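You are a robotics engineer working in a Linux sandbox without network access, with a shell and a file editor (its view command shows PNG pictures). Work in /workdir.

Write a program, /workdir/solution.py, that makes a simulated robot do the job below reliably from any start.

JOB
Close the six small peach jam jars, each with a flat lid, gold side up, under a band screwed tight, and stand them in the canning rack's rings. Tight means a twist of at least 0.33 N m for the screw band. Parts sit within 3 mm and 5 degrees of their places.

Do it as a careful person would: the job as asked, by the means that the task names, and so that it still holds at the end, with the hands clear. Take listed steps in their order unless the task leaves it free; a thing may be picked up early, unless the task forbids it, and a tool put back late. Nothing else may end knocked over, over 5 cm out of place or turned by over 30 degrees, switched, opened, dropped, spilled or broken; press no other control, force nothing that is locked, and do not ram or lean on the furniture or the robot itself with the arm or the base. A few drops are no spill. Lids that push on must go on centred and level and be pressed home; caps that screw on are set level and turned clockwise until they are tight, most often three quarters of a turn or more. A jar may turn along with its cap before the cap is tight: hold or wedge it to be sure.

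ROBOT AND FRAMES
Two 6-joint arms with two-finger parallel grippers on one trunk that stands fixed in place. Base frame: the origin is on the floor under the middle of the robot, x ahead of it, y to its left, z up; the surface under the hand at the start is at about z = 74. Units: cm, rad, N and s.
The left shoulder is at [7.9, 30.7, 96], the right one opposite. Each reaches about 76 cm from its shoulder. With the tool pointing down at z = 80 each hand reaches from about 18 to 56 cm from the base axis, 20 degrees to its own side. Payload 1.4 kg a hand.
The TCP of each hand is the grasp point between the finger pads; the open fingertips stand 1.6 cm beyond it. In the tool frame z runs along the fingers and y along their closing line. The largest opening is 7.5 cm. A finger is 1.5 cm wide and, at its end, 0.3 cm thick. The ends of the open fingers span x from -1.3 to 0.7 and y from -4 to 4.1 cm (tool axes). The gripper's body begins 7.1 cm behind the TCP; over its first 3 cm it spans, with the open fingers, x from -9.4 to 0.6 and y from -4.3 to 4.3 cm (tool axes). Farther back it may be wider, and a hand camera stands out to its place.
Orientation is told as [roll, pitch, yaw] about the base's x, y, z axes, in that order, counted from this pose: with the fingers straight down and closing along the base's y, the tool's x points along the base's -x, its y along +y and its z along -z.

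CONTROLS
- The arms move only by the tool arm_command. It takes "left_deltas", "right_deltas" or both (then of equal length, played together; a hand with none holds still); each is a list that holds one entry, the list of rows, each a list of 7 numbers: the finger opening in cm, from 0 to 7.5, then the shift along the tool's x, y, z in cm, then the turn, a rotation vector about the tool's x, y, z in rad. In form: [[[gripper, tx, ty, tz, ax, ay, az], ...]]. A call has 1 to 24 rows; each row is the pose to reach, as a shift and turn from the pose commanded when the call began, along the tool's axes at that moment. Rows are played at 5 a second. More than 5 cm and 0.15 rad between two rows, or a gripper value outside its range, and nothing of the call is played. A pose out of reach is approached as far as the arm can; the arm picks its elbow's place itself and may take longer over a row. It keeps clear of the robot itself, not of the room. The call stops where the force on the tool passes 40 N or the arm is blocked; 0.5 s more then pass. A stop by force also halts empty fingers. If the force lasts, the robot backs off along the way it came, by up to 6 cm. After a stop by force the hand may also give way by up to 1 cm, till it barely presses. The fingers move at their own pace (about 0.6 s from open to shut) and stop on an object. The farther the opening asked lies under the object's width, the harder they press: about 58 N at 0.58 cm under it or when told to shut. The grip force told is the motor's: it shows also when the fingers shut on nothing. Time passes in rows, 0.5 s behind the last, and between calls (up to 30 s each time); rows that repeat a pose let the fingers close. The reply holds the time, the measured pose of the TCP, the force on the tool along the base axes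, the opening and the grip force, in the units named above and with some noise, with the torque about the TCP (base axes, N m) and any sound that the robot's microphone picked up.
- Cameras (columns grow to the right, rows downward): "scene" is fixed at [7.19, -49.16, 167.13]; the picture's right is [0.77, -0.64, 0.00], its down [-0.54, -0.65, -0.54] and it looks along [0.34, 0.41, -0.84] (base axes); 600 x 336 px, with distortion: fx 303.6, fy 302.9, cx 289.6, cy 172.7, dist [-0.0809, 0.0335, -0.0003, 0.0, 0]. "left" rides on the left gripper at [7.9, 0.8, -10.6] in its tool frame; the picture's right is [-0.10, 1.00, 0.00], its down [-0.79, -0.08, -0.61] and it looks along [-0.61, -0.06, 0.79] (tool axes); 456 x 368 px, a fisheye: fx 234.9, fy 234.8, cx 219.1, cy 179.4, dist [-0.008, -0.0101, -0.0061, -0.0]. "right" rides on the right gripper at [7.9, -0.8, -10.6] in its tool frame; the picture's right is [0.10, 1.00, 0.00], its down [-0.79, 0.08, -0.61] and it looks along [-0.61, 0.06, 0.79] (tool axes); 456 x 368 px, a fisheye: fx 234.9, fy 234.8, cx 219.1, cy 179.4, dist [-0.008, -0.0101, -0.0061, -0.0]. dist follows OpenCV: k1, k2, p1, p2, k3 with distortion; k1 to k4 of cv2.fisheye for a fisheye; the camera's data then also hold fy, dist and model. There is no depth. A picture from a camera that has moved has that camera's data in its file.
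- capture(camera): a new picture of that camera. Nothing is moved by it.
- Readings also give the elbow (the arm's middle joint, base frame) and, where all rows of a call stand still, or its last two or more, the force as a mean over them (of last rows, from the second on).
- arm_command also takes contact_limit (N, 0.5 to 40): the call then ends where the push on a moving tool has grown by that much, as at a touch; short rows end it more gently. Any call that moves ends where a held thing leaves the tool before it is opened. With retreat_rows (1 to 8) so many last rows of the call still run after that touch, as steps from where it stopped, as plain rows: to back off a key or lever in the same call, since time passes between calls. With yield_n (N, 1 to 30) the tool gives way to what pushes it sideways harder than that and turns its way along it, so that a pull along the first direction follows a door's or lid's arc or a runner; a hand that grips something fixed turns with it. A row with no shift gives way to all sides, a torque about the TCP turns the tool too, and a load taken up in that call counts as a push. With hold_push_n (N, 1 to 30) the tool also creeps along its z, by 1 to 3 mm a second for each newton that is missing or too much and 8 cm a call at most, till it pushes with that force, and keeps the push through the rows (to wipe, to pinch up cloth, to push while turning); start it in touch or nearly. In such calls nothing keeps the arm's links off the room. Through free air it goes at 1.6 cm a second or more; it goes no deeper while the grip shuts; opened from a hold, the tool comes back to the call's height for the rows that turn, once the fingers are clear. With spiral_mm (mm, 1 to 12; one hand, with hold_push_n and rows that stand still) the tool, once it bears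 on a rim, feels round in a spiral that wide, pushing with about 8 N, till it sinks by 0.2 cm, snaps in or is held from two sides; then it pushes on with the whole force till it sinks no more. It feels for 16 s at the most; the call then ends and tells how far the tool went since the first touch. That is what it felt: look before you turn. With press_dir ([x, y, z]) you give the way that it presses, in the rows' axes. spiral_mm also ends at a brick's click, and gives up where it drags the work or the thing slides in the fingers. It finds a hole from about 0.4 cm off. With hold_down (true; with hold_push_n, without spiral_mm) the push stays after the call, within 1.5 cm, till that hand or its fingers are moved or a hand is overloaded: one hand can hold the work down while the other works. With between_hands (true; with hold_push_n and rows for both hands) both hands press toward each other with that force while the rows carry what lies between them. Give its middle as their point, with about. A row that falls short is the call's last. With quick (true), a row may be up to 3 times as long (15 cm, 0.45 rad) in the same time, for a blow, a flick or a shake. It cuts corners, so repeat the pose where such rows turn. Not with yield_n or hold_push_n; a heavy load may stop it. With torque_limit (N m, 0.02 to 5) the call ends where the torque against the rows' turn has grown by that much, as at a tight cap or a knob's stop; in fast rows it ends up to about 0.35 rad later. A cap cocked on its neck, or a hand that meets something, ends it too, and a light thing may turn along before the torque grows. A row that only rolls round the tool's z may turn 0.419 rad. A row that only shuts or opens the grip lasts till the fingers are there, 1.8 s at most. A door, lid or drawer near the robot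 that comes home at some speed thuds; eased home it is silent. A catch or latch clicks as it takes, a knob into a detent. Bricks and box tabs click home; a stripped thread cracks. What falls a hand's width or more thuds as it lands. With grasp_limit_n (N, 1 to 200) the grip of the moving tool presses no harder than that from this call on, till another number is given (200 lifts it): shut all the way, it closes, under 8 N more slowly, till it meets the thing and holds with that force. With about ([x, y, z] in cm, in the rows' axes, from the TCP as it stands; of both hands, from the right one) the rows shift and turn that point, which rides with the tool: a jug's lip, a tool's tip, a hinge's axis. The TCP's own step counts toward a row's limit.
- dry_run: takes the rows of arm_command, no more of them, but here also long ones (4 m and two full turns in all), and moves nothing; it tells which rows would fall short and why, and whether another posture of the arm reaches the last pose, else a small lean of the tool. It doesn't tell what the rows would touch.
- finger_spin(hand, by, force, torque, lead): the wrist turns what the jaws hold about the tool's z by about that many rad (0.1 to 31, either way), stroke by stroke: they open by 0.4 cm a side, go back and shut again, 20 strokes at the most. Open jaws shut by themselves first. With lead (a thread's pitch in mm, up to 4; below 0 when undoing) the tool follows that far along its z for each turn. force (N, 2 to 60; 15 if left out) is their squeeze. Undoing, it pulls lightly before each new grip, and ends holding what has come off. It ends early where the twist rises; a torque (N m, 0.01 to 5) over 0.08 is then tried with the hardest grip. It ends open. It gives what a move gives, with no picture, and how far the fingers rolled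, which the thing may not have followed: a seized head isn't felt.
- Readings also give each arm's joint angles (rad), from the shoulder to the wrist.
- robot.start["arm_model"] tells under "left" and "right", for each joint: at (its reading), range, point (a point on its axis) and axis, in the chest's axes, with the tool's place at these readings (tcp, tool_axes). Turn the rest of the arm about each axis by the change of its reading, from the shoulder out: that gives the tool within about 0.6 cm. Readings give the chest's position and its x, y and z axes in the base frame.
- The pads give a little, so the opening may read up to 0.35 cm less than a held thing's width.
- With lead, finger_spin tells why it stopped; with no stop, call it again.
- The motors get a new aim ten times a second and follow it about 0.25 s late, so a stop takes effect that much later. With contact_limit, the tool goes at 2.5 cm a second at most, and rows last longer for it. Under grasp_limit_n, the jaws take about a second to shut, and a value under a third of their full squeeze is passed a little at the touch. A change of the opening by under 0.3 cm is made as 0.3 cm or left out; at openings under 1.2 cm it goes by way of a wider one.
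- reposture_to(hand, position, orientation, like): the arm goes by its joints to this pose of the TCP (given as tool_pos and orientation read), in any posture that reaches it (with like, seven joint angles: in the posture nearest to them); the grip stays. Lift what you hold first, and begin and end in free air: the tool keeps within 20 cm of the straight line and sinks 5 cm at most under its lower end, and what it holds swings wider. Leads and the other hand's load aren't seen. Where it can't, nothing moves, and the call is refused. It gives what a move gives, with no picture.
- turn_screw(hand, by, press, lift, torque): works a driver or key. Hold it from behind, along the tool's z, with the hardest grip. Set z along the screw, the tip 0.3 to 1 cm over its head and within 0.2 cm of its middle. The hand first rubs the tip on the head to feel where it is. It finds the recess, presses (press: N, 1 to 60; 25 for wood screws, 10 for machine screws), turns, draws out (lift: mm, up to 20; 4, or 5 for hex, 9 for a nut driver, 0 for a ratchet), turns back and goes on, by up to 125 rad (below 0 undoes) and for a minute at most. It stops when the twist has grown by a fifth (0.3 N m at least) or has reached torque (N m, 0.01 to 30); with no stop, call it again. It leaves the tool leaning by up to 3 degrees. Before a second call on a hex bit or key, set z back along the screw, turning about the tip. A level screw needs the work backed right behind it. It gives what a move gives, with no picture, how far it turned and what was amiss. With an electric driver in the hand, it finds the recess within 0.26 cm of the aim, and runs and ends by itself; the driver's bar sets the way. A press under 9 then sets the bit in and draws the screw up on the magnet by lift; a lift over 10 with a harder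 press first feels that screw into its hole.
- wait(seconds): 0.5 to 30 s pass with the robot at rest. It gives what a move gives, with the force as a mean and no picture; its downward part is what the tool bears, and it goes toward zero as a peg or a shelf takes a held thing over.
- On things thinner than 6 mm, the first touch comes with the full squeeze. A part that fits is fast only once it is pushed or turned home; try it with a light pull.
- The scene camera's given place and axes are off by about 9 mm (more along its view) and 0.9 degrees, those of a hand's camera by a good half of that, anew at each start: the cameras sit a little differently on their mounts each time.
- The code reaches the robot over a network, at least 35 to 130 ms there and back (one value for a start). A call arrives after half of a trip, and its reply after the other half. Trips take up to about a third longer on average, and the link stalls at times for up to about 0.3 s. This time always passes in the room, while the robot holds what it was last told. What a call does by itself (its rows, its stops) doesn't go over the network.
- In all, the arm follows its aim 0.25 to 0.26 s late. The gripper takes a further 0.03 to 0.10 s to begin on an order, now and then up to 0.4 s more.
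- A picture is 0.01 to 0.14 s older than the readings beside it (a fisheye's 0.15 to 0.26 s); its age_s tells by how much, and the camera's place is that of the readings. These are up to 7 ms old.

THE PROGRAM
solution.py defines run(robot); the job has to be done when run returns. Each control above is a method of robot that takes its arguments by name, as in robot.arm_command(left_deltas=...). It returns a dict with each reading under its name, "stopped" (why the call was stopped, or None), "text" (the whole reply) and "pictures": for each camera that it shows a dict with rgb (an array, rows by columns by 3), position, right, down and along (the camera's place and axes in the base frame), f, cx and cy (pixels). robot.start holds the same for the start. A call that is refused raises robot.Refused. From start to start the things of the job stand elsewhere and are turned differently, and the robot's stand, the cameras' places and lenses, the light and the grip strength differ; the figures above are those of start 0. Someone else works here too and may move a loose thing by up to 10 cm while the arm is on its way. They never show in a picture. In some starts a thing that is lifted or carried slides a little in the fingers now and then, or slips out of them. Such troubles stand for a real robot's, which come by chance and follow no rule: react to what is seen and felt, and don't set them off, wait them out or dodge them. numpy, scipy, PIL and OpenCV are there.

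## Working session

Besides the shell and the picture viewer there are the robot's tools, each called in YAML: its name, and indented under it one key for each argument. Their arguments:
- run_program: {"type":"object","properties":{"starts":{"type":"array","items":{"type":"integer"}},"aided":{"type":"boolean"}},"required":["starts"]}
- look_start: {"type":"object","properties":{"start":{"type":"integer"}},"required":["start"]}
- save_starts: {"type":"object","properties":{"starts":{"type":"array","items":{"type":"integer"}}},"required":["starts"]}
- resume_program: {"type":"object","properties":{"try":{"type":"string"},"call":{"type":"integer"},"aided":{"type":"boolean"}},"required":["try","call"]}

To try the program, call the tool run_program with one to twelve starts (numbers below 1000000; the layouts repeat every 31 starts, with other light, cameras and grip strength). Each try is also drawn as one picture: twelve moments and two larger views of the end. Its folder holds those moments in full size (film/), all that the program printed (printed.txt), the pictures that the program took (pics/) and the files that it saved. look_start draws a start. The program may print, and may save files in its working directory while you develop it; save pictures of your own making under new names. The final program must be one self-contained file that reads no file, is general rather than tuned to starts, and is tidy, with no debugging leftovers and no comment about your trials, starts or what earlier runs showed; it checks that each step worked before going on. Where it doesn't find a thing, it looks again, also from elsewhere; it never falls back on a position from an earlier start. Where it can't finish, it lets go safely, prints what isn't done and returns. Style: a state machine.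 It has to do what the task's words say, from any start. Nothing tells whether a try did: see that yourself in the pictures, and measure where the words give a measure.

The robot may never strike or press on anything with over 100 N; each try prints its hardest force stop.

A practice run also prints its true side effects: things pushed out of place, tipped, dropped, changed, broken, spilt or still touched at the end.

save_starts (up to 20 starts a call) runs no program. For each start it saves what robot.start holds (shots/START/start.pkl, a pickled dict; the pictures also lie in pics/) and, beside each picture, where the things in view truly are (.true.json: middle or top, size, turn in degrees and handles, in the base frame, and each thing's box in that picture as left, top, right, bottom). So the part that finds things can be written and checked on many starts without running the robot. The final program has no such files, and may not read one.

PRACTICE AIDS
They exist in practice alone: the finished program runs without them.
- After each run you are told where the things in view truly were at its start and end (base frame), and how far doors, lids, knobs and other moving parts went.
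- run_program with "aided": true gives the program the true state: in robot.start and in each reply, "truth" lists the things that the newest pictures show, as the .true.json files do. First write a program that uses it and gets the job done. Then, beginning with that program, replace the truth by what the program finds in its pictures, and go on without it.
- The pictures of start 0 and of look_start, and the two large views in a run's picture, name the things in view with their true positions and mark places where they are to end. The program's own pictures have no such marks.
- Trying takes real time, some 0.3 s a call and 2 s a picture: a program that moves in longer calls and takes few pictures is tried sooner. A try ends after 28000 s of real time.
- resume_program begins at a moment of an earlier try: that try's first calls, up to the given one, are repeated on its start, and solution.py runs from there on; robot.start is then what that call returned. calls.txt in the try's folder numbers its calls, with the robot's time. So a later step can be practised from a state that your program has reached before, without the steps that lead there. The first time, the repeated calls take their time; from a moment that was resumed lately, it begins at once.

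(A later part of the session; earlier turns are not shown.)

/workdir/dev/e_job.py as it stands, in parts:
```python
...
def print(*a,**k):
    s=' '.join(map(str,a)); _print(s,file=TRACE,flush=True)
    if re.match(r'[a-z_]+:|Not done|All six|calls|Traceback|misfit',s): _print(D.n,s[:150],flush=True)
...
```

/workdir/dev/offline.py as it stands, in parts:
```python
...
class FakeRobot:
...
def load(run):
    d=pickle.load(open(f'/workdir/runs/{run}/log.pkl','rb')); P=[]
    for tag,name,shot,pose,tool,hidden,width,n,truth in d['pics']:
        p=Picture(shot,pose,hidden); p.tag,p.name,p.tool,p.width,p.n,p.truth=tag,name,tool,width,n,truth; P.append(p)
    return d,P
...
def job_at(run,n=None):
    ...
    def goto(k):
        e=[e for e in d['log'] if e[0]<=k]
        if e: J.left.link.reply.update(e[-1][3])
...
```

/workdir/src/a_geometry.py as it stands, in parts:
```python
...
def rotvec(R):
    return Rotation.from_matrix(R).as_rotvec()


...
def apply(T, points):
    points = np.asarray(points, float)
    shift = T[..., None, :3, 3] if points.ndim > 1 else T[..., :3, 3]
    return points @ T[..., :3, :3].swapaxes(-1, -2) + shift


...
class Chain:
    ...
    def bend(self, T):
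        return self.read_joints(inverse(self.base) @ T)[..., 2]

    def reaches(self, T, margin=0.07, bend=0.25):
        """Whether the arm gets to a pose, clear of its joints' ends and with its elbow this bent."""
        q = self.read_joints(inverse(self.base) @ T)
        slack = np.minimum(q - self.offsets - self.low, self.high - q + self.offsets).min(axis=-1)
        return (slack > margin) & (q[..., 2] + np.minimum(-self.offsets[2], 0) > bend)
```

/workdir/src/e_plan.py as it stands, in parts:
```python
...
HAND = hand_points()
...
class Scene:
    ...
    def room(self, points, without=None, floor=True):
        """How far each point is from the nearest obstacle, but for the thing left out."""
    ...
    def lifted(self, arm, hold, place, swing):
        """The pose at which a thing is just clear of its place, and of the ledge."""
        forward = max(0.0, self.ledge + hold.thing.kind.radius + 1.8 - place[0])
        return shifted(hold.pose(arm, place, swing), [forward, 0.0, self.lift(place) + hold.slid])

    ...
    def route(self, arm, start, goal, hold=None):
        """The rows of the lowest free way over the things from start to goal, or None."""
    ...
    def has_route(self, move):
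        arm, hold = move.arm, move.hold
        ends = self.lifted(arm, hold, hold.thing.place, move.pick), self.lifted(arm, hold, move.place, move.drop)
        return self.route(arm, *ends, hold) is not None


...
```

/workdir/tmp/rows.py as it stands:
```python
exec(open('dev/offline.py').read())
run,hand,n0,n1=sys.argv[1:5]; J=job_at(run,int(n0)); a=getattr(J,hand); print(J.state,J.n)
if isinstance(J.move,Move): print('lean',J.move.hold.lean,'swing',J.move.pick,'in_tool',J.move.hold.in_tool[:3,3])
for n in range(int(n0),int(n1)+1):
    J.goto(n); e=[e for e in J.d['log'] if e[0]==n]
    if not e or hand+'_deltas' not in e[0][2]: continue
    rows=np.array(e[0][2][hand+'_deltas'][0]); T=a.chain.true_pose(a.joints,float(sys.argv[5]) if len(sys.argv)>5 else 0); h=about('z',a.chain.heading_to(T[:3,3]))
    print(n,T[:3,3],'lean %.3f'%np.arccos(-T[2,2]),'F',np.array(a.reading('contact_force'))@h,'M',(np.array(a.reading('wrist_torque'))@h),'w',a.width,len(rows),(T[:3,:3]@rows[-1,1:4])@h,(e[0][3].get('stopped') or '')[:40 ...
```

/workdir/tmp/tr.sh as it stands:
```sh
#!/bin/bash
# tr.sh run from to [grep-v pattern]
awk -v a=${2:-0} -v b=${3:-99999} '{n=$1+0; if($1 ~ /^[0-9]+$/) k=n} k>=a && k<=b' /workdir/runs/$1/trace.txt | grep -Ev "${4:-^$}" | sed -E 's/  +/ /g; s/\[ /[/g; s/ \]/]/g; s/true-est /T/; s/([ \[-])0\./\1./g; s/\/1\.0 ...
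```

run_program:
  starts: [93,95,96,98,99,100,102,104,105,107,109,111]
  aided: true

```text
start 93: the program ran to its end; ended at 2366 s after 1247 calls; force stops 0; side effects: none; picture: runs/057_start93/film.png
truly, at the start (base frame, cm): canning rack middle [51.3, 3.7, 75.6], turned -88.0 degrees; small peach jam jar middle [43.5, 56.7, 78.9], turned 111.0 degrees; flat jam lid middle [42.4, -21.0, 76.0], turned -178.0 degrees; small peach jam jar middle [72.5, 40.2, 78.9], turned -143.0 degrees; flat jam lid middle [42.7, -31.0, 76.0], turned -178.0 degrees; small peach jam jar middle [37.0, 28.5, 78.9], turned 84.0 degrees; flat jam lid middle [43.0, -41.0, 76.0], turned -178.0 degrees; small peach jam jar middle [60.8, 51.6, 78.9], turned 48.0 degrees; flat jam lid middle [52.4, -20.7, 76.0], turned -178.0 degrees; small peach jam jar middle [49.4, 27.3, 78.9], turned 119.0 degrees; flat jam lid middle [52.7, -30.7, 76.0], turned -178.0 degrees; small peach jam jar middle [61.7, 30.3, 78.9], turned -105.0 degrees; flat jam lid middle [53.0, -40.7, 76.0], turned -178.0 degrees; screw band middle [31.4, -6.5, 74.8], turned 176.0 degrees; screw band middle [52.5, 40.7, 74.8], turned 164.0 degrees; screw band middle [31.6, -17.4, 74.8], turned 177.0 degrees
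truly, at the end (base frame, cm): canning rack middle [51.3, 3.7, 75.6], turned -88.0 degrees; small peach jam jar middle [46.3, 13.3, 79.4], turned -44.0 degrees; flat jam lid middle [55.8, 13.6, 84.3], turned 152.0 degrees; small peach jam jar middle [46.6, 3.7, 79.4], turned 59.0 degrees; flat jam lid middle [56.5, -5.8, 84.3], turned 83.0 degrees; small peach jam jar middle [56.5, -5.8, 79.4], turned -117.0 degrees; flat jam lid middle [56.2, 3.7, 84.3], turned 158.0 degrees; small peach jam jar middle [46.8, -6.1, 79.4], turned -157.0 degrees; flat jam lid middle [46.5, 3.7, 84.3], turned 139.0 degrees; small peach jam jar middle [55.8, 13.6, 79.4], turned 0.0 degrees; flat jam lid middle [46.3, 13.2, 84.3], turned 163.0 degrees; small peach jam jar middle [56.2, 3.8, 79.4], turned 126.0 degrees; flat jam lid middle [46.7, -6.1, 84.3], turned 118.0 degrees; screw band middle [56.2, 3.8, 83.9], turned -161.0 degrees; screw band middle [46.6, 3.7, 83.9], turned 118.0 degrees; screw band middle [55.8, 13.6, 83.9], turned -119.0 degrees
42 misfit [(9, 0.69), (9, 0.8)]
216 stand_in_rack: stopped in row 6 (right hand): the held thing left the tool; the commanded pose is now the measured one
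483 shift: stopped in row 7 (left hand): the held thing left the tool; the commanded pose is now the measured one
676 shift: the open jar has moved
1247 All six jars are closed tight and stand in the rack.
1247 calls 1247 setbacks 3 cpu 35

start 95: the program ran to its end; ended at 2174 s after 1202 calls; force stops 0; side effects: none; picture: runs/057_start95/film.png
truly, at the start (base frame, cm): canning rack middle [44.7, 15.6, 75.6], turned -7.0 degrees; small peach jam jar middle [62.7, 56.6, 78.9], turned -141.0 degrees; flat jam lid middle [48.5, -8.3, 76.0], turned 171.0 degrees; small peach jam jar middle [42.8, 59.6, 78.9], turned 41.0 degrees; flat jam lid middle [46.9, -18.1, 76.0], turned 171.0 degrees; small peach jam jar middle [41.0, 32.4, 78.9], turned -174.0 degrees; flat jam lid middle [45.3, -28.0, 76.0], turned 171.0 degrees; small peach jam jar middle [48.9, 48.2, 78.9], turned 90.0 degrees; flat jam lid middle [58.4, -9.9, 76.0], turned 171.0 degrees; small peach jam jar middle [61.7, 33.9, 78.9], turned -87.0 degrees; flat jam lid middle [56.8, -19.8, 76.0], turned 171.0 degrees; small peach jam jar middle [52.4, 35.7, 78.9], turned 82.0 degrees; flat jam lid middle [55.1, -29.6, 76.0], turned 171.0 degrees; screw band middle [33.2, -6.1, 74.8], turned -104.0 degrees; screw band middle [30.2, 32.2, 74.8], turned -79.0 degrees; screw band middle [31.2, -26.3, 74.8], turned -179.0 degrees
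truly, at the end (base frame, cm): canning rack middle [44.7, 15.6, 75.6], turned -7.0 degrees; small peach jam jar middle [34.5, 11.9, 79.4], turned 49.0 degrees; flat jam lid middle [45.2, 20.5, 84.3], turned 127.0 degrees; small peach jam jar middle [35.8, 21.4, 79.4], turned -120.0 degrees; flat jam lid middle [53.9, 9.7, 84.3], turned 117.0 degrees; small peach jam jar middle [54.9, 19.3, 79.4], turned 67.0 degrees; flat jam lid middle [54.9, 19.3, 84.3], turned 141.0 degrees; small peach jam jar middle [44.2, 10.7, 79.4], turned -68.0 degrees; flat jam lid middle [34.5, 11.9, 84.3], turned 121.0 degrees; small peach jam jar middle [45.2, 20.5, 79.4], turned 153.0 degrees; flat jam lid middle [35.7, 21.4, 84.3], turned 140.0 degrees; small peach jam jar middle [53.8, 9.7, 79.4], turned -53.0 degrees; flat jam lid middle [44.2, 10.8, 84.3], turned 140.0 degrees; screw band middle [53.8, 9.7, 83.9], turned -76.0 degrees; screw band middle [44.2, 10.7, 83.9], turned -99.0 degrees; screw band middle [54.9, 19.3, 83.9], turned -45.0 degrees
42 misfit [(9, 0.74), (9, 0.89)]
1202 All six jars are closed tight and stand in the rack.
1202 calls 1202 setbacks 0 cpu 25

start 96: the program ran to its end; ended at 2352 s after 1317 calls; force stops 0; side effects: none; picture: runs/057_start96/film.png
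truly, at the start (base frame, cm): canning rack middle [48.8, 8.7, 75.6], turned -90.0 degrees; small peach jam jar middle [52.1, 61.5, 78.9], turned -67.0 degrees; flat jam lid middle [50.9, -15.1, 76.0], turned 172.0 degrees; small peach jam jar middle [52.2, 45.7, 78.9], turned 146.0 degrees; flat jam lid middle [49.4, -25.0, 76.0], turned 172.0 degrees; small peach jam jar middle [52.0, 32.9, 78.9], turned 162.0 degrees; flat jam lid middle [48.0, -34.9, 76.0], turned 172.0 degrees; small peach jam jar middle [71.7, 49.2, 78.9], turned 66.0 degrees; flat jam lid middle [60.8, -16.5, 76.0], turned 172.0 degrees; small peach jam jar middle [63.1, 33.1, 78.9], turned 85.0 degrees; flat jam lid middle [59.3, -26.4, 76.0], turned 172.0 degrees; small peach jam jar middle [63.6, 20.6, 78.9], turned -172.0 degrees; flat jam lid middle [57.9, -36.3, 76.0], turned 172.0 degrees; screw band middle [31.5, 6.3, 74.8], turned 122.0 degrees; screw band middle [33.2, 25.6, 74.8], turned -111.0 degrees; screw band middle [31.7, -18.9, 74.8], turned 166.0 degrees
truly, at the end (base frame, cm): canning rack middle [48.8, 8.7, 75.6], turned -90.0 degrees; small peach jam jar middle [44.0, 8.7, 79.4], turned 122.0 degrees; small peach jam jar middle [44.0, 18.4, 79.4], turned 6.0 degrees; flat jam lid middle [53.7, 8.8, 84.3], turned 130.0 degrees; flat jam lid middle [53.8, 18.4, 84.3], turned 164.0 degrees; small peach jam jar middle [44.0, -0.9, 79.4], turned -140.0 degrees; screw band middle [53.7, 18.4, 83.9], turned -120.0 degrees; screw band middle [44.0, -0.9, 83.9], turned -92.0 degrees
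42 misfit [(9, 0.59), (9, 0.94)]
1317 All six jars are closed tight and stand in the rack.
1317 calls 1317 setbacks 0 cpu 24

start 98: the program ran to its end; ended at 2174 s after 1176 calls; force stops 0; side effects: none; picture: runs/057_start98/film.png
truly, at the start (base frame, cm): canning rack middle [48.6, 8.7, 75.6], turned -89.0 degrees; small peach jam jar middle [51.3, 44.0, 78.9], turned 32.0 degrees; flat jam lid middle [44.2, -16.8, 76.0], turned 176.0 degrees; small peach jam jar middle [30.8, 16.5, 78.9], turned -146.0 degrees; flat jam lid middle [43.5, -26.8, 76.0], turned 176.0 degrees; small peach jam jar middle [63.6, 18.4, 78.9], turned -176.0 degrees; flat jam lid middle [42.7, -36.8, 76.0], turned 176.0 degrees; small peach jam jar middle [65.2, 59.5, 78.9], turned 154.0 degrees; flat jam lid middle [54.2, -17.6, 76.0], turned 176.0 degrees; small peach jam jar middle [63.3, 33.3, 78.9], turned 124.0 degrees; flat jam lid middle [53.5, -27.5, 76.0], turned 176.0 degrees; small peach jam jar middle [48.8, 30.9, 78.9], turned -163.0 degrees; flat jam lid middle [52.7, -37.5, 76.0], turned 176.0 degrees; screw band middle [30.5, -8.2, 74.8], turned 151.0 degrees; screw band middle [32.0, 28.4, 74.8], turned -8.0 degrees; screw band middle [30.5, -22.0, 74.8], turned 100.0 degrees
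truly, at the end (base frame, cm): canning rack middle [48.6, 8.7, 75.6], turned -89.0 degrees; flat jam lid middle [53.5, 8.8, 84.3], turned 115.0 degrees; small peach jam jar middle [53.3, 18.4, 79.4], turned 124.0 degrees; flat jam lid middle [53.7, -0.8, 84.3], turned 99.0 degrees; small peach jam jar middle [53.6, 8.7, 79.4], turned 76.0 degrees; flat jam lid middle [53.2, 18.4, 84.3], turned 169.0 degrees; small peach jam jar middle [43.9, -0.9, 79.4], turned -39.0 degrees; screw band middle [53.6, -0.9, 83.9], turned 135.0 degrees; screw band middle [53.3, 18.4, 83.9], turned 170.0 degrees; screw band middle [53.6, 8.7, 83.9], turned 131.0 degrees; lid board middle [48.5, -27.2, 74.9], turned -94.0 degrees
42 misfit [(9, 1.07), (9, 0.96)]
137 put_band: the band has moved
1176 All six jars are closed tight and stand in the rack.
1176 calls 1176 setbacks 1 cpu 33

start 99: the program ran to its end; ended at 2297 s after 1305 calls; force stops 0; side effects: none; picture: runs/057_start99/film.png
truly, at the start (base frame, cm): canning rack middle [42.0, 14.8, 75.6], turned -86.0 degrees; small peach jam jar middle [36.1, 66.4, 78.9], turned 125.0 degrees; flat jam lid middle [42.5, -8.8, 76.0], turned -179.0 degrees; small peach jam jar middle [20.1, 24.1, 78.9], turned 20.0 degrees; flat jam lid middle [42.7, -18.8, 76.0], turned -179.0 degrees; small peach jam jar middle [41.3, 42.2, 78.9], turned -162.0 degrees; flat jam lid middle [42.8, -28.8, 76.0], turned -179.0 degrees; small peach jam jar middle [58.6, 59.1, 78.9], turned -19.0 degrees; flat jam lid middle [52.5, -8.7, 76.0], turned -179.0 degrees; small peach jam jar middle [36.8, 53.1, 78.9], turned -113.0 degrees; flat jam lid middle [52.7, -18.7, 76.0], turned -179.0 degrees; small peach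 jam jar middle [25.4, 37.6, 78.9], turned -165.0 degrees; flat jam lid middle [52.8, -28.7, 76.0], turned -179.0 degrees; screw band middle [23.7, 8.8, 74.8], turned 179.0 degrees; screw band middle [52.5, 45.5, 74.8], turned 117.0 degrees; screw band middle [28.4, -23.6, 74.8], turned 9.0 degrees
truly, at the end (base frame, cm): canning rack middle [42.0, 14.8, 75.6], turned -86.0 degrees; small peach jam jar middle [37.2, 14.5, 79.4], turned -53.0 degrees; flat jam lid middle [47.6, 5.6, 84.3], turned 90.0 degrees; small peach jam jar middle [46.1, 24.8, 79.4], turned -96.0 degrees; small peach jam jar middle [36.5, 24.0, 79.4], turned 94.0 degrees; flat jam lid middle [36.5, 24.0, 84.3], turned 167.0 degrees; screw band middle [37.2, 14.5, 83.9], turned 56.0 degrees; screw band middle [36.5, 24.0, 83.9], turned 106.0 degrees; screw band middle [47.6, 5.6, 83.9], turned 139.0 degrees
42 misfit [(9, 0.58), (9, 0.96)]
1305 All six jars are closed tight and stand in the rack.
1305 calls 1305 setbacks 0 cpu 25

start 100: the program ran to its end; ended at 2648 s after 1420 calls; force stops 0; side effects: none; picture: runs/057_start100/film.png
truly, at the start (base frame, cm): canning rack middle [38.5, 5.0, 75.6], turned -90.0 degrees; small peach jam jar middle [60.6, 34.2, 78.9], turned -25.0 degrees; flat jam lid middle [36.4, -16.2, 76.0], turned 179.0 degrees; small peach jam jar middle [33.7, 40.1, 78.9], turned -178.0 degrees; flat jam lid middle [36.2, -26.1, 76.0], turned 179.0 degrees; small peach jam jar middle [20.3, 19.1, 78.9], turned -60.0 degrees; flat jam lid middle [35.9, -36.1, 76.0], turned 179.0 degrees; small peach jam jar middle [55.2, 48.9, 78.9], turned -123.0 degrees; flat jam lid middle [46.4, -16.4, 76.0], turned 179.0 degrees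; small peach jam jar middle [52.8, 19.1, 78.9], turned -1.0 degrees; flat jam lid middle [46.2, -26.4, 76.0], turned 179.0 degrees; small peach jam jar middle [37.3, 29.5, 78.9], turned -120.0 degrees; flat jam lid middle [45.9, -36.4, 76.0], turned 179.0 degrees; screw band middle [22.9, -4.9, 74.8], turned 13.0 degrees; screw band middle [22.2, 32.6, 74.8], turned 15.0 degrees; screw band middle [21.3, -30.8, 74.8], turned 148.0 degrees
truly, at the end (base frame, cm): canning rack middle [38.5, 5.0, 75.6], turned -90.0 degrees; small peach jam jar middle [33.7, 5.0, 79.4], turned 148.0 degrees; flat jam lid middle [43.4, -4.8, 84.3], turned 68.0 degrees; small peach jam jar middle [33.7, 14.7, 79.4], turned -3.0 degrees; small peach jam jar middle [43.4, 14.7, 79.4], turned -81.0 degrees; flat jam lid middle [43.4, 4.9, 84.3], turned 156.0 degrees; small peach jam jar middle [43.4, -4.7, 79.4], turned 172.0 degrees; flat jam lid middle [33.7, 14.7, 84.3], turned 136.0 degrees; screw band middle [43.4, -4.7, 83.9], turned 138.0 degrees; screw band middle [43.4, 4.9, 83.9], turned 95.0 degrees; screw band middle [33.7, 14.7, 83.9], turned -155.0 degrees; lid board middle [41.2, -26.3, 74.9], turned -91.0 degrees
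42 misfit [(9, 0.71), (9, 0.84)]
1420 All six jars are closed tight and stand in the rack.
1420 calls 1420 setbacks 0 cpu 72

start 102: the program ran to its end; ended at 2361 s after 1333 calls; force stops 0; side effects: none; picture: runs/057_start102/film.png
truly, at the start (base frame, cm): canning rack middle [50.4, 9.1, 75.6], turned -91.0 degrees; small peach jam jar middle [46.2, 53.7, 78.9], turned 160.0 degrees; flat jam lid middle [47.3, -13.7, 76.0], turned 178.0 degrees; small peach jam jar middle [43.6, 42.7, 78.9], turned -171.0 degrees; flat jam lid middle [47.0, -23.7, 76.0], turned 178.0 degrees; small peach jam jar middle [48.2, 32.6, 78.9], turned 177.0 degrees; flat jam lid middle [46.6, -33.6, 76.0], turned 178.0 degrees; small peach jam jar middle [70.9, 57.5, 78.9], turned 153.0 degrees; flat jam lid middle [57.3, -14.0, 76.0], turned 178.0 degrees; small peach jam jar middle [57.1, 44.9, 78.9], turned -96.0 degrees; flat jam lid middle [56.9, -24.0, 76.0], turned 178.0 degrees; small peach jam jar middle [33.3, 13.0, 78.9], turned -115.0 degrees; flat jam lid middle [56.6, -34.0, 76.0], turned 178.0 degrees; screw band middle [28.0, -14.3, 74.8], turned -142.0 degrees; screw band middle [33.3, 27.9, 74.8], turned 178.0 degrees; screw band middle [33.0, 0.6, 74.8], turned -133.0 degrees
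truly, at the end (base frame, cm): canning rack middle [50.4, 9.1, 75.6], turned -91.0 degrees; small peach jam jar middle [45.6, 9.2, 79.4], turned -2.0 degrees; flat jam lid middle [55.1, -0.6, 84.3], turned 69.0 degrees; small peach jam jar middle [55.1, -0.6, 79.4], turned -9.0 degrees; small peach jam jar middle [45.4, -0.5, 79.4], turned -63.0 degrees; flat jam lid middle [45.4, -0.5, 84.3], turned 95.0 degrees; small peach jam jar middle [45.7, 18.8, 79.4], turned 129.0 degrees; flat jam lid middle [45.6, 9.3, 84.3], turned -51.0 degrees; small peach jam jar middle [55.3, 18.8, 79.4], turned 169.0 degrees; flat jam lid middle [45.6, 18.7, 84.3], turned 174.0 degrees; screw band middle [45.7, 18.8, 83.9], turned -175.0 degrees; screw band middle [55.1, -0.6, 83.9], turned -165.0 degrees; screw band middle [45.6, 9.2, 83.9], turned 150.0 degrees; screw band middle [45.4, -0.5, 83.9], turned 50.0 degrees
42 misfit [(9, 0.72), (9, 0.99)]
813 put_lid: stopped in row 16 (right hand): the held thing left the tool; the commanded pose is now the measured one
1333 All six jars are closed tight and stand in the rack.
1333 calls 1333 setbacks 1 cpu 35

start 104: the program ran to its end; ended at 2612 s after 1420 calls; force stops 0; side effects: none; picture: runs/057_start104/film.png
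truly, at the start (base frame, cm): canning rack middle [43.4, 19.2, 75.6], turned -93.0 degrees; small peach jam jar middle [44.4, 63.8, 78.9], turned -135.0 degrees; flat jam lid middle [38.5, -2.5, 76.0], turned 180.0 degrees; small peach jam jar middle [26.2, 38.2, 78.9], turned -3.0 degrees; flat jam lid middle [38.5, -12.5, 76.0], turned 180.0 degrees; small peach jam jar middle [43.3, 43.4, 78.9], turned 102.0 degrees; flat jam lid middle [38.5, -22.5, 76.0], turned 180.0 degrees; small peach jam jar middle [61.5, 63.2, 78.9], turned 36.0 degrees; flat jam lid middle [48.5, -2.5, 76.0], turned 180.0 degrees; small peach jam jar middle [46.5, 52.8, 78.9], turned -171.0 degrees; flat jam lid middle [48.5, -12.5, 76.0], turned 180.0 degrees; small peach jam jar middle [57.4, 44.3, 78.9], turned 5.0 degrees; flat jam lid middle [48.5, -22.5, 76.0], turned 180.0 degrees; screw band middle [26.6, 12.2, 74.8], turned -165.0 degrees; screw band middle [26.3, 25.0, 74.8], turned -16.0 degrees; screw band middle [22.6, -6.9, 74.8], turned -46.0 degrees
truly, at the end (base frame, cm): canning rack middle [43.4, 19.2, 75.6], turned -93.0 degrees; small peach jam jar middle [38.6, 19.5, 79.4], turned 44.0 degrees; flat jam lid middle [47.7, 9.3, 84.3], turned 106.0 degrees; small peach jam jar middle [48.8, 28.6, 79.4], turned -178.0 degrees; flat jam lid middle [48.3, 19.0, 84.3], turned 132.0 degrees; small peach jam jar middle [48.3, 19.0, 79.4], turned -52.0 degrees; flat jam lid middle [48.9, 28.6, 84.3], turned 153.0 degrees; small peach jam jar middle [38.3, 9.8, 79.4], turned -147.0 degrees; flat jam lid middle [38.3, 9.8, 84.3], turned 129.0 degrees; small peach jam jar middle [39.2, 29.2, 79.4], turned 52.0 degrees; flat jam lid middle [38.7, 19.5, 84.3], turned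 140.0 degrees; small peach jam jar middle [47.7, 9.3, 79.4], turned -139.0 degrees; flat jam lid middle [39.2, 29.2, 84.3], turned 170.0 degrees; screw band middle [48.3, 19.0, 83.9], turned -127.0 degrees; screw band middle [39.2, 29.2, 83.9], turned 63.0 degrees; screw band middle [47.7, 9.3, 83.9], turned -7.0 degrees
42 misfit [(9, 0.65), (9, 0.93)]
262 shift: the open jar has moved
1220 stand_in_rack: stopped in row 7 (left hand): the held thing left the tool; the commanded pose is now the measured one
1420 All six jars are closed tight and stand in the rack.
1420 calls 1420 setbacks 2 cpu 43

start 105: the program ran to its end; ended at 2234 s after 1217 calls; force stops 0; side effects: none; picture: runs/057_start105/film.png
truly, at the start (base frame, cm): canning rack middle [48.3, -0.9, 75.6], turned -89.0 degrees; small peach jam jar middle [66.5, 47.6, 78.9], turned -141.0 degrees; flat jam lid middle [48.8, -26.5, 76.0], turned -171.0 degrees; small peach jam jar middle [28.1, 20.6, 78.9], turned -124.0 degrees; flat jam lid middle [50.4, -36.3, 76.0], turned -171.0 degrees; small peach jam jar middle [63.5, 2.7, 78.9], turned -105.0 degrees; flat jam lid middle [52.0, -46.2, 76.0], turned -171.0 degrees; small peach jam jar middle [54.6, 42.7, 78.9], turned -172.0 degrees; flat jam lid middle [58.7, -24.9, 76.0], turned -171.0 degrees; small peach jam jar middle [41.9, 31.2, 78.9], turned -93.0 degrees; flat jam lid middle [60.3, -34.7, 76.0], turned -171.0 degrees; small peach jam jar middle [42.0, 42.1, 78.9], turned 74.0 degrees; flat jam lid middle [61.9, -44.6, 76.0], turned -171.0 degrees; screw band middle [29.9, -14.7, 74.8], turned 69.0 degrees; screw band middle [29.7, 31.4, 74.8], turned -107.0 degrees; screw band middle [34.6, -32.4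, 74.8], turned -157.0 degrees
truly, at the end (base frame, cm): canning rack middle [48.3, -0.9, 75.6], turned -89.0 degrees; flat jam lid middle [52.8, 8.9, 84.3], turned 166.0 degrees; small peach jam jar middle [52.9, 8.9, 79.4], turned 131.0 degrees; flat jam lid middle [53.0, -0.8, 84.3], turned 153.0 degrees; flat jam lid middle [53.4, -10.5, 84.3], turned 122.0 degrees; small peach jam jar middle [53.3, -10.5, 79.4], turned 73.0 degrees; screw band middle [52.9, 8.9, 83.9], turned 118.0 degrees; screw band middle [53.0, -0.8, 83.9], turned -91.0 degrees; screw band middle [53.3, -10.5, 83.9], turned 154.0 degrees; lid board middle [55.4, -35.5, 74.9], turned -81.0 degrees
42 misfit [(9, 0.69), (9, 0.88)]
1217 All six jars are closed tight and stand in the rack.
1217 calls 1217 setbacks 0 cpu 23

start 107: the program ran to its end; ended at 2921 s after 1599 calls; force stops 0; side effects: none; picture: runs/057_start107/film.png
truly, at the start (base frame, cm): canning rack middle [40.6, 19.9, 75.6], turned -89.0 degrees; small peach jam jar middle [33.9, 70.8, 78.9], turned 120.0 degrees; flat jam lid middle [32.8, -3.2, 76.0], turned 175.0 degrees; small peach jam jar middle [39.4, 58.9, 78.9], turned 133.0 degrees; flat jam lid middle [31.9, -13.2, 76.0], turned 175.0 degrees; small peach jam jar middle [33.1, 47.1, 78.9], turned -179.0 degrees; flat jam lid middle [31.1, -23.2, 76.0], turned 175.0 degrees; small peach jam jar middle [49.6, 65.7, 78.9], turned 10.0 degrees; flat jam lid middle [42.8, -4.1, 76.0], turned 175.0 degrees; small peach jam jar middle [63.0, 49.8, 78.9], turned -132.0 degrees; flat jam lid middle [41.9, -14.1, 76.0], turned 175.0 degrees; small peach jam jar middle [49.3, 43.7, 78.9], turned -177.0 degrees; flat jam lid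 middle [41.0, -24.0, 76.0], turned 175.0 degrees; screw band middle [19.6, -22.1, 74.8], turned -7.0 degrees; screw band middle [23.1, 47.6, 74.8], turned 98.0 degrees; screw band middle [59.2, -8.5, 74.8], turned -36.0 degrees
truly, at the end (base frame, cm): canning rack middle [41.1, 18.7, 75.6], turned -88.0 degrees; small peach jam jar middle [36.3, 18.5, 79.4], turned -54.0 degrees; flat jam lid middle [36.0, 28.0, 84.3], turned 128.0 degrees; small peach jam jar middle [46.3, 9.3, 79.4], turned -20.0 degrees; flat jam lid middle [45.8, 18.9, 84.3], turned 125.0 degrees; small peach jam jar middle [45.5, 28.6, 79.4], turned 44.0 degrees; flat jam lid middle [45.5, 28.5, 84.3], turned 150.0 degrees; small peach jam jar middle [36.7, 8.8, 79.4], turned 176.0 degrees; flat jam lid middle [36.7, 8.8, 84.3], turned 77.0 degrees; small peach jam jar middle [35.9, 28.1, 79.4], turned 88.0 degrees; flat jam lid middle [36.4, 18.5, 84.3], turned 142.0 degrees; small peach jam jar middle [45.9, 18.9, 79.4], turned 58.0 degrees; flat jam lid middle [46.3, 9.3, 84.3], turned 161.0 degrees; screw band middle [46.3, 9.3, 83.9], turned -92.0 degrees; screw band middle [36.3, 18.5, 83.9], turned -62.0 degrees; screw band middle [45.9, 18.9, 83.9], turned -54.0 degrees
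42 misfit [(9, 0.62), (9, 0.99)]
108 shift: something is in the way of the open jar, or it has slid in the fingers
422 shift: the right arm finds no free way
689 shift: the right arm finds no free way
1599 All six jars are closed tight and stand in the rack.
1599 calls 1599 setbacks 3 cpu 70

start 109: the program ran to its end; ended at 2064 s after 1122 calls; force stops 0; side effects: none; picture: runs/057_start109/film.png
truly, at the start (base frame, cm): canning rack middle [43.9, 4.8, 75.6], turned -90.0 degrees; small peach jam jar middle [47.7, 55.6, 78.9], turned 179.0 degrees; flat jam lid middle [43.4, -19.0, 76.0], turned -174.0 degrees; small peach jam jar middle [63.6, 48.6, 78.9], turned 21.0 degrees; flat jam lid middle [44.5, -29.0, 76.0], turned -174.0 degrees; small peach jam jar middle [41.7, 45.5, 78.9], turned -113.0 degrees; flat jam lid middle [45.5, -38.9, 76.0], turned -174.0 degrees; small peach jam jar middle [62.3, 24.8, 78.9], turned 83.0 degrees; flat jam lid middle [53.4, -18.0, 76.0], turned -174.0 degrees; small peach jam jar middle [53.4, 40.2, 78.9], turned 1.0 degrees; flat jam lid middle [54.4, -27.9, 76.0], turned -174.0 degrees; small peach jam jar middle [45.9, 28.0, 78.9], turned 179.0 degrees; flat jam lid middle [55.5, -37.9, 76.0], turned -174.0 degrees; screw band middle [29.9, -17.4, 74.8], turned -166.0 degrees; screw band middle [27.6, -4.0, 74.8], turned -49.0 degrees; screw band middle [29.5, -28.3, 74.8], turned 3.0 degrees
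truly, at the end (base frame, cm): canning rack middle [43.9, 4.8, 75.6], turned -90.0 degrees; flat jam lid middle [48.6, 14.5, 84.3], turned 157.0 degrees; flat jam lid middle [48.9, -4.9, 84.3], turned 112.0 degrees; small peach jam jar middle [48.8, 4.8, 79.4], turned 117.0 degrees; flat jam lid middle [48.8, 4.8, 84.3], turned 160.0 degrees; small peach jam jar middle [48.7, 14.5, 79.4], turned -47.0 degrees; small peach jam jar middle [38.9, 14.4, 79.4], turned -142.0 degrees; flat jam lid middle [38.9, 14.5, 84.3], turned 135.0 degrees; small peach jam jar middle [48.8, -4.9, 79.4], turned -2.0 degrees; screw band middle [48.8, 4.8, 83.9], turned -126.0 degrees; screw band middle [38.9, 14.4, 83.9], turned -40.0 degrees; screw band middle [48.8, -4.9, 83.9], turned 30.0 degrees; screw band middle [39.1, 4.9, 83.9], turned -56.0 degrees; screw band middle [48.7, 14.5, 83.9], turned -167.0 degrees; lid board middle [49.4, -28.5, 74.9], turned -84.0 degrees
42 misfit [(9, 0.71), (9, 0.79)]
1122 All six jars are closed tight and stand in the rack.
1122 calls 1122 setbacks 0 cpu 24

start 111: the program ran to its end; ended at 2593 s after 1460 calls; force stops 0; side effects: none; picture: runs/057_start111/film.png
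truly, at the start (base frame, cm): canning rack middle [40.3, 13.6, 75.6], turned -90.0 degrees; small peach jam jar middle [31.9, 64.7, 78.9], turned 119.0 degrees; flat jam lid middle [33.1, -13.2, 76.0], turned -171.0 degrees; small peach jam jar middle [22.2, 47.0, 78.9], turned -147.0 degrees; flat jam lid middle [34.6, -23.1, 76.0], turned -171.0 degrees; small peach jam jar middle [33.7, 39.7, 78.9], turned -167.0 degrees; flat jam lid middle [36.2, -33.0, 76.0], turned -171.0 degrees; small peach jam jar middle [49.7, 56.4, 78.9], turned 2.0 degrees; flat jam lid middle [43.0, -11.7, 76.0], turned -171.0 degrees; small peach jam jar middle [62.3, 44.8, 78.9], turned -121.0 degrees; flat jam lid middle [44.5, -21.6, 76.0], turned -171.0 degrees; small peach jam jar middle [48.3, 39.0, 78.9], turned -164.0 degrees; flat jam lid middle [46.1, -31.5, 76.0], turned -171.0 degrees; screw band middle [20.1, 1.8, 74.8], turned -95.0 degrees; screw band middle [21.1, 35.4, 74.8], turned -170.0 degrees; screw band middle [23.2, -16.3, 74.8], turned 101.0 degrees
truly, at the end (base frame, cm): canning rack middle [40.3, 13.6, 75.6], turned -90.0 degrees; small peach jam jar middle [35.5, 3.9, 79.4], turned 31.0 degrees; flat jam lid middle [45.0, 3.9, 84.3], turned 152.0 degrees; small peach jam jar middle [45.1, 13.7, 79.4], turned 66.0 degrees; flat jam lid middle [45.1, 23.4, 84.3], turned 176.0 degrees; small peach jam jar middle [45.1, 23.3, 79.4], turned 60.0 degrees; flat jam lid middle [45.2, 13.6, 84.3], turned 177.0 degrees; small peach jam jar middle [35.4, 13.6, 79.4], turned -142.0 degrees; flat jam lid middle [35.4, 3.9, 84.3], turned -144.0 degrees; small peach jam jar middle [35.5, 23.4, 79.4], turned 81.0 degrees; flat jam lid middle [35.5, 23.4, 84.3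], turned 175.0 degrees; small peach jam jar middle [45.1, 3.9, 79.4], turned 52.0 degrees; flat jam lid middle [35.5, 13.6, 84.3], turned -138.0 degrees; screw band middle [35.4, 13.6, 83.9], turned -11.0 degrees; screw band middle [45.1, 13.7, 83.9], turned 165.0 degrees; screw band middle [35.5, 23.4, 83.9], turned -28.0 degrees
41 misfit [(9, 0.62), (9, 0.87)]
377 shift: the band is not where it was
1460 All six jars are closed tight and stand in the rack.
1460 calls 1460 setbacks 1 cpu 45
```

```bash
cd /workdir; tmp/tr.sh 057_start107 80 135 | head -40; echo ...; tmp/tr.sh 057_start107 395 470 'locate|last_loo|check_ho|sightin' | head -30; echo ...; tmp/tr.sh 057_start107 660 730 'locate|last_loo|check_ho' | head -20;  for r in runs/057_start*; do echo -n "$(basename $r | sed s/_start/:/) n$(grep -c CENTRE_IN_RING $r/trace.txt) | "; done
```

```text
86 SHIFT left open jar [32.15 47.36 74.] lean .30 .0 > [26.53 6.62 74.] .0
 88 locate JAR d[.16 -.11 -.04] s0.84 T[-.19 -.16 .04]
 92 last_loo JAR d[.06 .01 .06] s0.75 T[-.26 -.16 -.02]
 99 grasp [32.31 47.34 74.02] F[-.8 .3 -.1] M[-.02 -.06 .] w6.61
 101 lift [32.63 47.21 76.45] F[-1.1 .8 -3.3] M[-.04 .03 .02] w6.4
 106 TOUCH lower [-.69 -.03 -1.82] F[-3.8 3.7 12.5] M[-.04 -.02 -.02] w6.4
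shift: something is in the way of the open jar, or it has slid in the fingers
108 RECOVER 
 114 TOUCH lower [-.56 .07 -1.89] F[-5.3 3.2 15.6] M[-.01 -.1 .] w6.4
 119 release [23.54 15.64 76.65] F[-.8 1. 1.8] M[-.03 -.08 -.01] w6.4
122 SURVEY 
 {'open jar': 6, 'lid': 6, 'band': 6} doubtful 0 ledge 16.1
...
 400 hover_over [26.65 6.97 84.64] F[-.4 -.3 -.2] M[.01 .02 .] w6.55
 401 jam [-.12 -.09 .] T[.07 .11 -.01]
 404 release [26.62 6.94 83.94] F[-.8 . .2] M[.03 .04 -.02] w6.55
 406 lay_lid F[-.1 .6 -.2] M[-.03 .01 -.01] w7.46
408 SHIFT right band [19.03 -22.13 74.] lean .15 -.5 > [54.53 -29.98 74.] -1.8
 420 grasp [19.13 -22.11 73.89] F[.7 -.5 -.5] M[-.02 -.02 -.01] w7.2
 421 lift [21.15 -22.1 76.31] F[1.3 .5 -.7] M[-.01 . -.01] w7.2
shift: the right arm finds no free way
422 RECOVER 
 430 release [18.99 -22.17 73.81] F[-.4 -1. .8] M[.01 . .] w7.2
433 SURVEY 
 {'open jar': 4, 'jar with a lid': 1, 'closed jar': 1, 'lid': 4, 'band': 5} doubtful 1 ledge 16.1
...
 661 grasp [40.73 -23.99 75.76] F[.3 -.6 1.] M[.01 -.01 .02] w6.55
 662 lift [40.64 -23.98 77.93] F[-.2 .2 -.8] M[.01 .01 .01] w6.55
 669 hover_over [26.4 7.33 84.75] F[-.2 .8 .6] M[-.04 -.01 .] w6.55
 670 jam [.14 -.05 .] T[-.02 -.09 -.07]
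 673 release [26.39 7.3 84.05] F[-.7 . 1.1] M[-.01 .01 .01] w6.55
 675 lay_lid F[.4 -.2 -.8] M[.01 -.04 -.02] w7.5
677 SHIFT right band [19. -22.3 74.] lean .15 -.5 > [53.53 -8.98 74.] -1.8
 687 grasp [19.15 -22.08 73.9] F[1.3 .3 1.] M[-.05 .06 .04] w7.18
 688 lift [21.11 -22.13 76.19] F[-.3 .5 -1.5] M[.02 -.01 -.02] w7.18
shift: the right arm finds no free way
689 RECOVER 
 697 release [19.18 -22.15 73.8] F[1.2 -.2 1.7] M[-.06 . .04] w7.18
700 SURVEY 
 {'open jar': 3, 'jar with a lid': 1, 'closed jar': 2, 'lid': 3, 'band': 4} doubtful 1 ledge 16.1
057:100 n3 | 057:102 n4 | 057:104 n3 | 057:105 n2 | 057:107 n3 | 057:109 n2 | 057:111 n2 | 057:93 n0 | 057:95 n2 | 057:96 n6 | 057:98 n1 | 057:99 n4 | 
```

```bash
cd /workdir && cat > tmp/widths.py <<'EOF'
import re,glob,numpy as np,collections
rows=[]
for f in sorted(glob.glob('runs/0[45]*_start*/trace.txt')):
    g=None; state=''
    for line in open(f):
        m=re.match(r'(\d+) ([A-Z_]+) ?(.*)',line)
        if m and m.group(2)!='RECOVER': state=m.group(2); what=' '.join(m.group(3).split()[1:3])
        m=re.match(r'\s+(\d+) (grasp|lift|release)\s+\[([^\]]*)\].* w([\d.]+)',line)
        if not m: continue
        n,k,p,w=int(m.group(1)),m.group(2),np.array(m.group(3).split(),float),float(m.group(4))
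        if k=='grasp': g=(n,w); l=None
        elif k=='lift': l=w
        elif g and state in('SHIFT','STAND_IN_RACK') and 'jar' in what:
            rows.append((f.split('/')[1],g[0],what,g[1],l,w,p[2])); g=None
for what in sorted({r[2] for r in rows}):
    R=[r for r in rows if r[2]==what]; print(what,len(R),'grasp w',np.percentile([r[3] for r in R],[1,50,99]))
    print(' dw',sorted(collections.Counter(round(r[5]-r[3],2) if r[5]>1 else -9 for r in R).items()))
    for r in R:
        if r[5]>1 and (r[5]<r[3]-0.1 or r[6]>75.2): print('   ',r[:2],r[3:])
EOF
python tmp/widths.py; python tmp/rows.py 057_start107 left 99 108 | sed -E 's/  +/ /g' | cut -c1-150
```

```text
closed jar 388 grasp w [7.06 7.15 7.23]
 dw [(-9, 6), (-0.04, 10), (-0.03, 35), (-0.02, 27), (-0.01, 9), (0.0, 294), (0.02, 1), (0.03, 5), (0.04, 1)]
jar with 3 grasp w [6.6002 6.61   6.61  ]
 dw [(0.0, 3)]
open jar 404 grasp w [6.55 6.6  6.64]
 dw [(-9, 8), (-0.21, 1), (-0.13, 1), (-0.04, 8), (-0.03, 15), (-0.02, 6), (-0.01, 3), (0.0, 357), (0.01, 1), (0.02, 3), (0.03, 1)]
    ('048_start37', 99) (6.56, 6.43, 6.43, np.float64(76.92))
    ('057_start107', 99) (6.61, 6.4, 6.4, np.float64(76.65))
shift 86
lean 0.3 swing 0.0 in_tool [1.77 0. 7.43]
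99 [31.92 47. 81.54] lean 0.298 F [-0.5 0.69 -0.1 ] M [-0.05 -0.04 0. ] w 6.61 2 [0. 0. 0.] bend 1.98
100 [32.18 46.93 84.01] lean 0.310 F [-0.49 1.27 -3.3 ] M [-0.02 0.05 0.02] w 6.4 7 [1.1 0.03 3.42] bend 1.94
102 [30.55 43.52 84.03] lean 0.290 F [ 0.24 0.44 -4. ] M [0.04 0. 0.01] w 6.4 6 [-3.19 -2.44 0.21] bend 2.05
103 [26.12 6.74 84.41] lean 0.310 F [-0.17 -0.65 -3.5 ] M [-0.02 0.04 0.02] w 6.4 24 [-21.11 -32.15 1.54] bend 1.95
104 [26.15 6.7 84.36] lean 0.312 F [-0.13 0.77 -4.2 ] M [-0.02 0.01 0. ] w 6.4 1 [-0. 0. -0.] bend 1.95
105 [26.16 6.74 84.21] lean 0.309 F [-2.03 0.56 0.6 ] M [-0.05 0. -0.02] w 6.4 6 [-0.24 0.17 -0.75] bend 1.95
106 [26.23 6.83 84.11] lean 0.313 F [-5.29 -0.43 12.5 ] M [-0.01 -0.04 -0.02] w 6.4 7 [-0.22 0.13 -1.35] bend 1.96
107 [26.23 6.84 84.16] lean 0.313 F [-1.2 -0.01 -0.8 ] M [-0.01 -0.03 0. ] w 6.4 6 [0.06 0.02 1.52] bend 1.96
108 [25.91 7.18 84.65] lean 0.279 F [ 0.4 0.31 -5.1 ] M [-0.02 0.06 0.01] w 6.4 6 [0.11 0.01 1.47] bend 1.93
```

```bash
cd /workdir && cat > tmp/rackmove.py <<'EOF'
import pickle,glob,sys,numpy as np
exec(open('dev/offline.py').read())
for r in sorted(glob.glob('runs/05[2567]_start*')):
    try: d=pickle.load(open(r+'/log.pkl','rb'))
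    except Exception: continue
    last=None
    for p in d['pics']:
        for t in p[-1] or []:
            if 'rack' in t['name']:
                c=np.array(t['centre'][:2])
                if last is not None and np.linalg.norm(c-last[1])>0.15: print(r,last[0],p[0],c-last[1],[ (n,v[0]) for n,v in sorted(d['chk'].items()) if n<p[0]][-2:])
                last=p[0],c
EOF
python tmp/rackmove.py; grep -n "DIP" src/*.py | cut -c1-80
```

```text
runs/057_start107 101 119 [ 0.5 -1.2] [(86, 'shift'), (108, 'recover')]
src/e_plan.py:12:DIP = 1.3                                   # a load may pass t
src/e_plan.py:287:        return clear(np.vstack([HAND, hold.points]), 0.0, spar
```

```bash
cd /workdir && sed -n '/def job_at/,$p' dev/offline.py | head -30; cat > tmp/q.py <<'EOF'
exec(open('dev/offline.py').read())
for n0,n1 in((408,422),(677,689)):
    J=job_at('057_start107',n0); a=J.right; m=J.move; sc=J.scene; H=m.hold
    print('planned',sc.has_route(m))
    ends=sc.lifted(a,H,H.thing.place,m.pick),sc.lifted(a,H,m.place,m.drop)
    print(ends[0][:3,3],ends[1][:3,3],a.chain.bend(np.array(ends)),[sc.room(apply(T,HAND),H.thing).min() for T in ends],[sc.room(apply(T,H.points),H.thing).min() for T in ends])
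    J2=job_at('057_start107',n1); H2=J2.right.hold; J2.goto(n1); a=J2.right; sc=J2.scene
    ends=a.pose,sc.lifted(a,H2,m.place,m.drop)
    print(ends[0][:3,3],ends[1][:3,3],a.chain.bend(np.array(ends)),[sc.room(apply(T,HAND),H2.thing).min() for T in ends],[sc.room(apply(T,H2.points),H2.thing).min() for T in ends],a.chain.reaches(ends[1],0.02,0.2),sc.route(a,*ends,H2) is None)
    print(H.in_tool[:3,3],H2.in_tool[:3,3],rotvec(H.in_tool[:3,:3].T@H2.in_tool[:3,:3]))
EOF
python tmp/q.py
```

```text
def job_at(run,n=None):
    "the Job as it was at checkpoint n"
    import io
    d=loadrun(run); c=pickle.load(open(f"/workdir/cache/{run.split('start')[1]}.pkl",'rb')); J=Job(FakeRobot(c['start']))
    n=max(k for k in d['chk'] if n is None or k<=n); G=globals()
    class U(pickle.Unpickler):
        def persistent_load(s,p): return KINDS[p[1]] if p[0]=='k' else J.arms[p[1]] if p[0]=='a' else G[p[1]]
    J.state,b=d["chk"][n]; J.n=n
    J.scene,J.jar,J.move,J.involved,J.surveyed,J.setbacks,A=U(io.BytesIO(b)).load(); J.scene.__dict__.setdefault('lost',[]); J.planner=Planner(J.scene,*J.arms); J.calibrated=True
    if 'board' not in J.scene.__dict__:
        posts,J.scene.posts,J.scene.board=J.scene.posts,[],None
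        for p in posts: J.scene.mark(np.r_[p[:2],POST])
    for a,x in zip(J.arms,A): a.hold,a.opening,a.load,a.aim,a.chain.offsets,a.chain.base,a.mount=x; a.hidden=d['hidden'][a.name]
    def goto(k):
        e=[e for e in d['log'] if e[0]<=k]
        if e: J.left.link.reply.update(e[-1][3])
    J.goto=goto; goto(n); J.d=d
    return J
planned True
[ 21.34 -22.14  78.58] [ 54.57 -29.8   78.58] [2.21 0.99] [np.float64(2.8499999999999943), np.float64(2.8499999999999943)] [np.float64(1.7324465811473821), np.float64(2.5)]
[ 20.77 -22.18  78.32] [ 54.56 -29.75  78.29] [2.23 0.99] [np.float64(2.5828954633488337), np.float64(2.5539290173518054)] [np.float64(1.884174588984905), np.float64(2.5)] True True
[-0.49  0.    2.03] [-0.49  0.02  1.73] [ 0. -0. -0.]
planned True
[ 21.34 -22.31  78.58] [53.5  -8.79 78.58] [2.22 0.66] [np.float64(2.8499999999999943), np.float64(2.8499999999999943)] [np.float64(1.714496548515175), np.float64(2.5)]
[ 21.08 -22.2   78.19] [53.55 -9.09 78.27] [2.22 0.66] [np.float64(2.4470566239420037), np.float64(2.536224823327558)] [np.float64(2.00005700156359), np.float64(2.5)] True True
[-0.49  0.    2.03] [-0.15 -0.    1.76] [ 0. -0. -0.]
```

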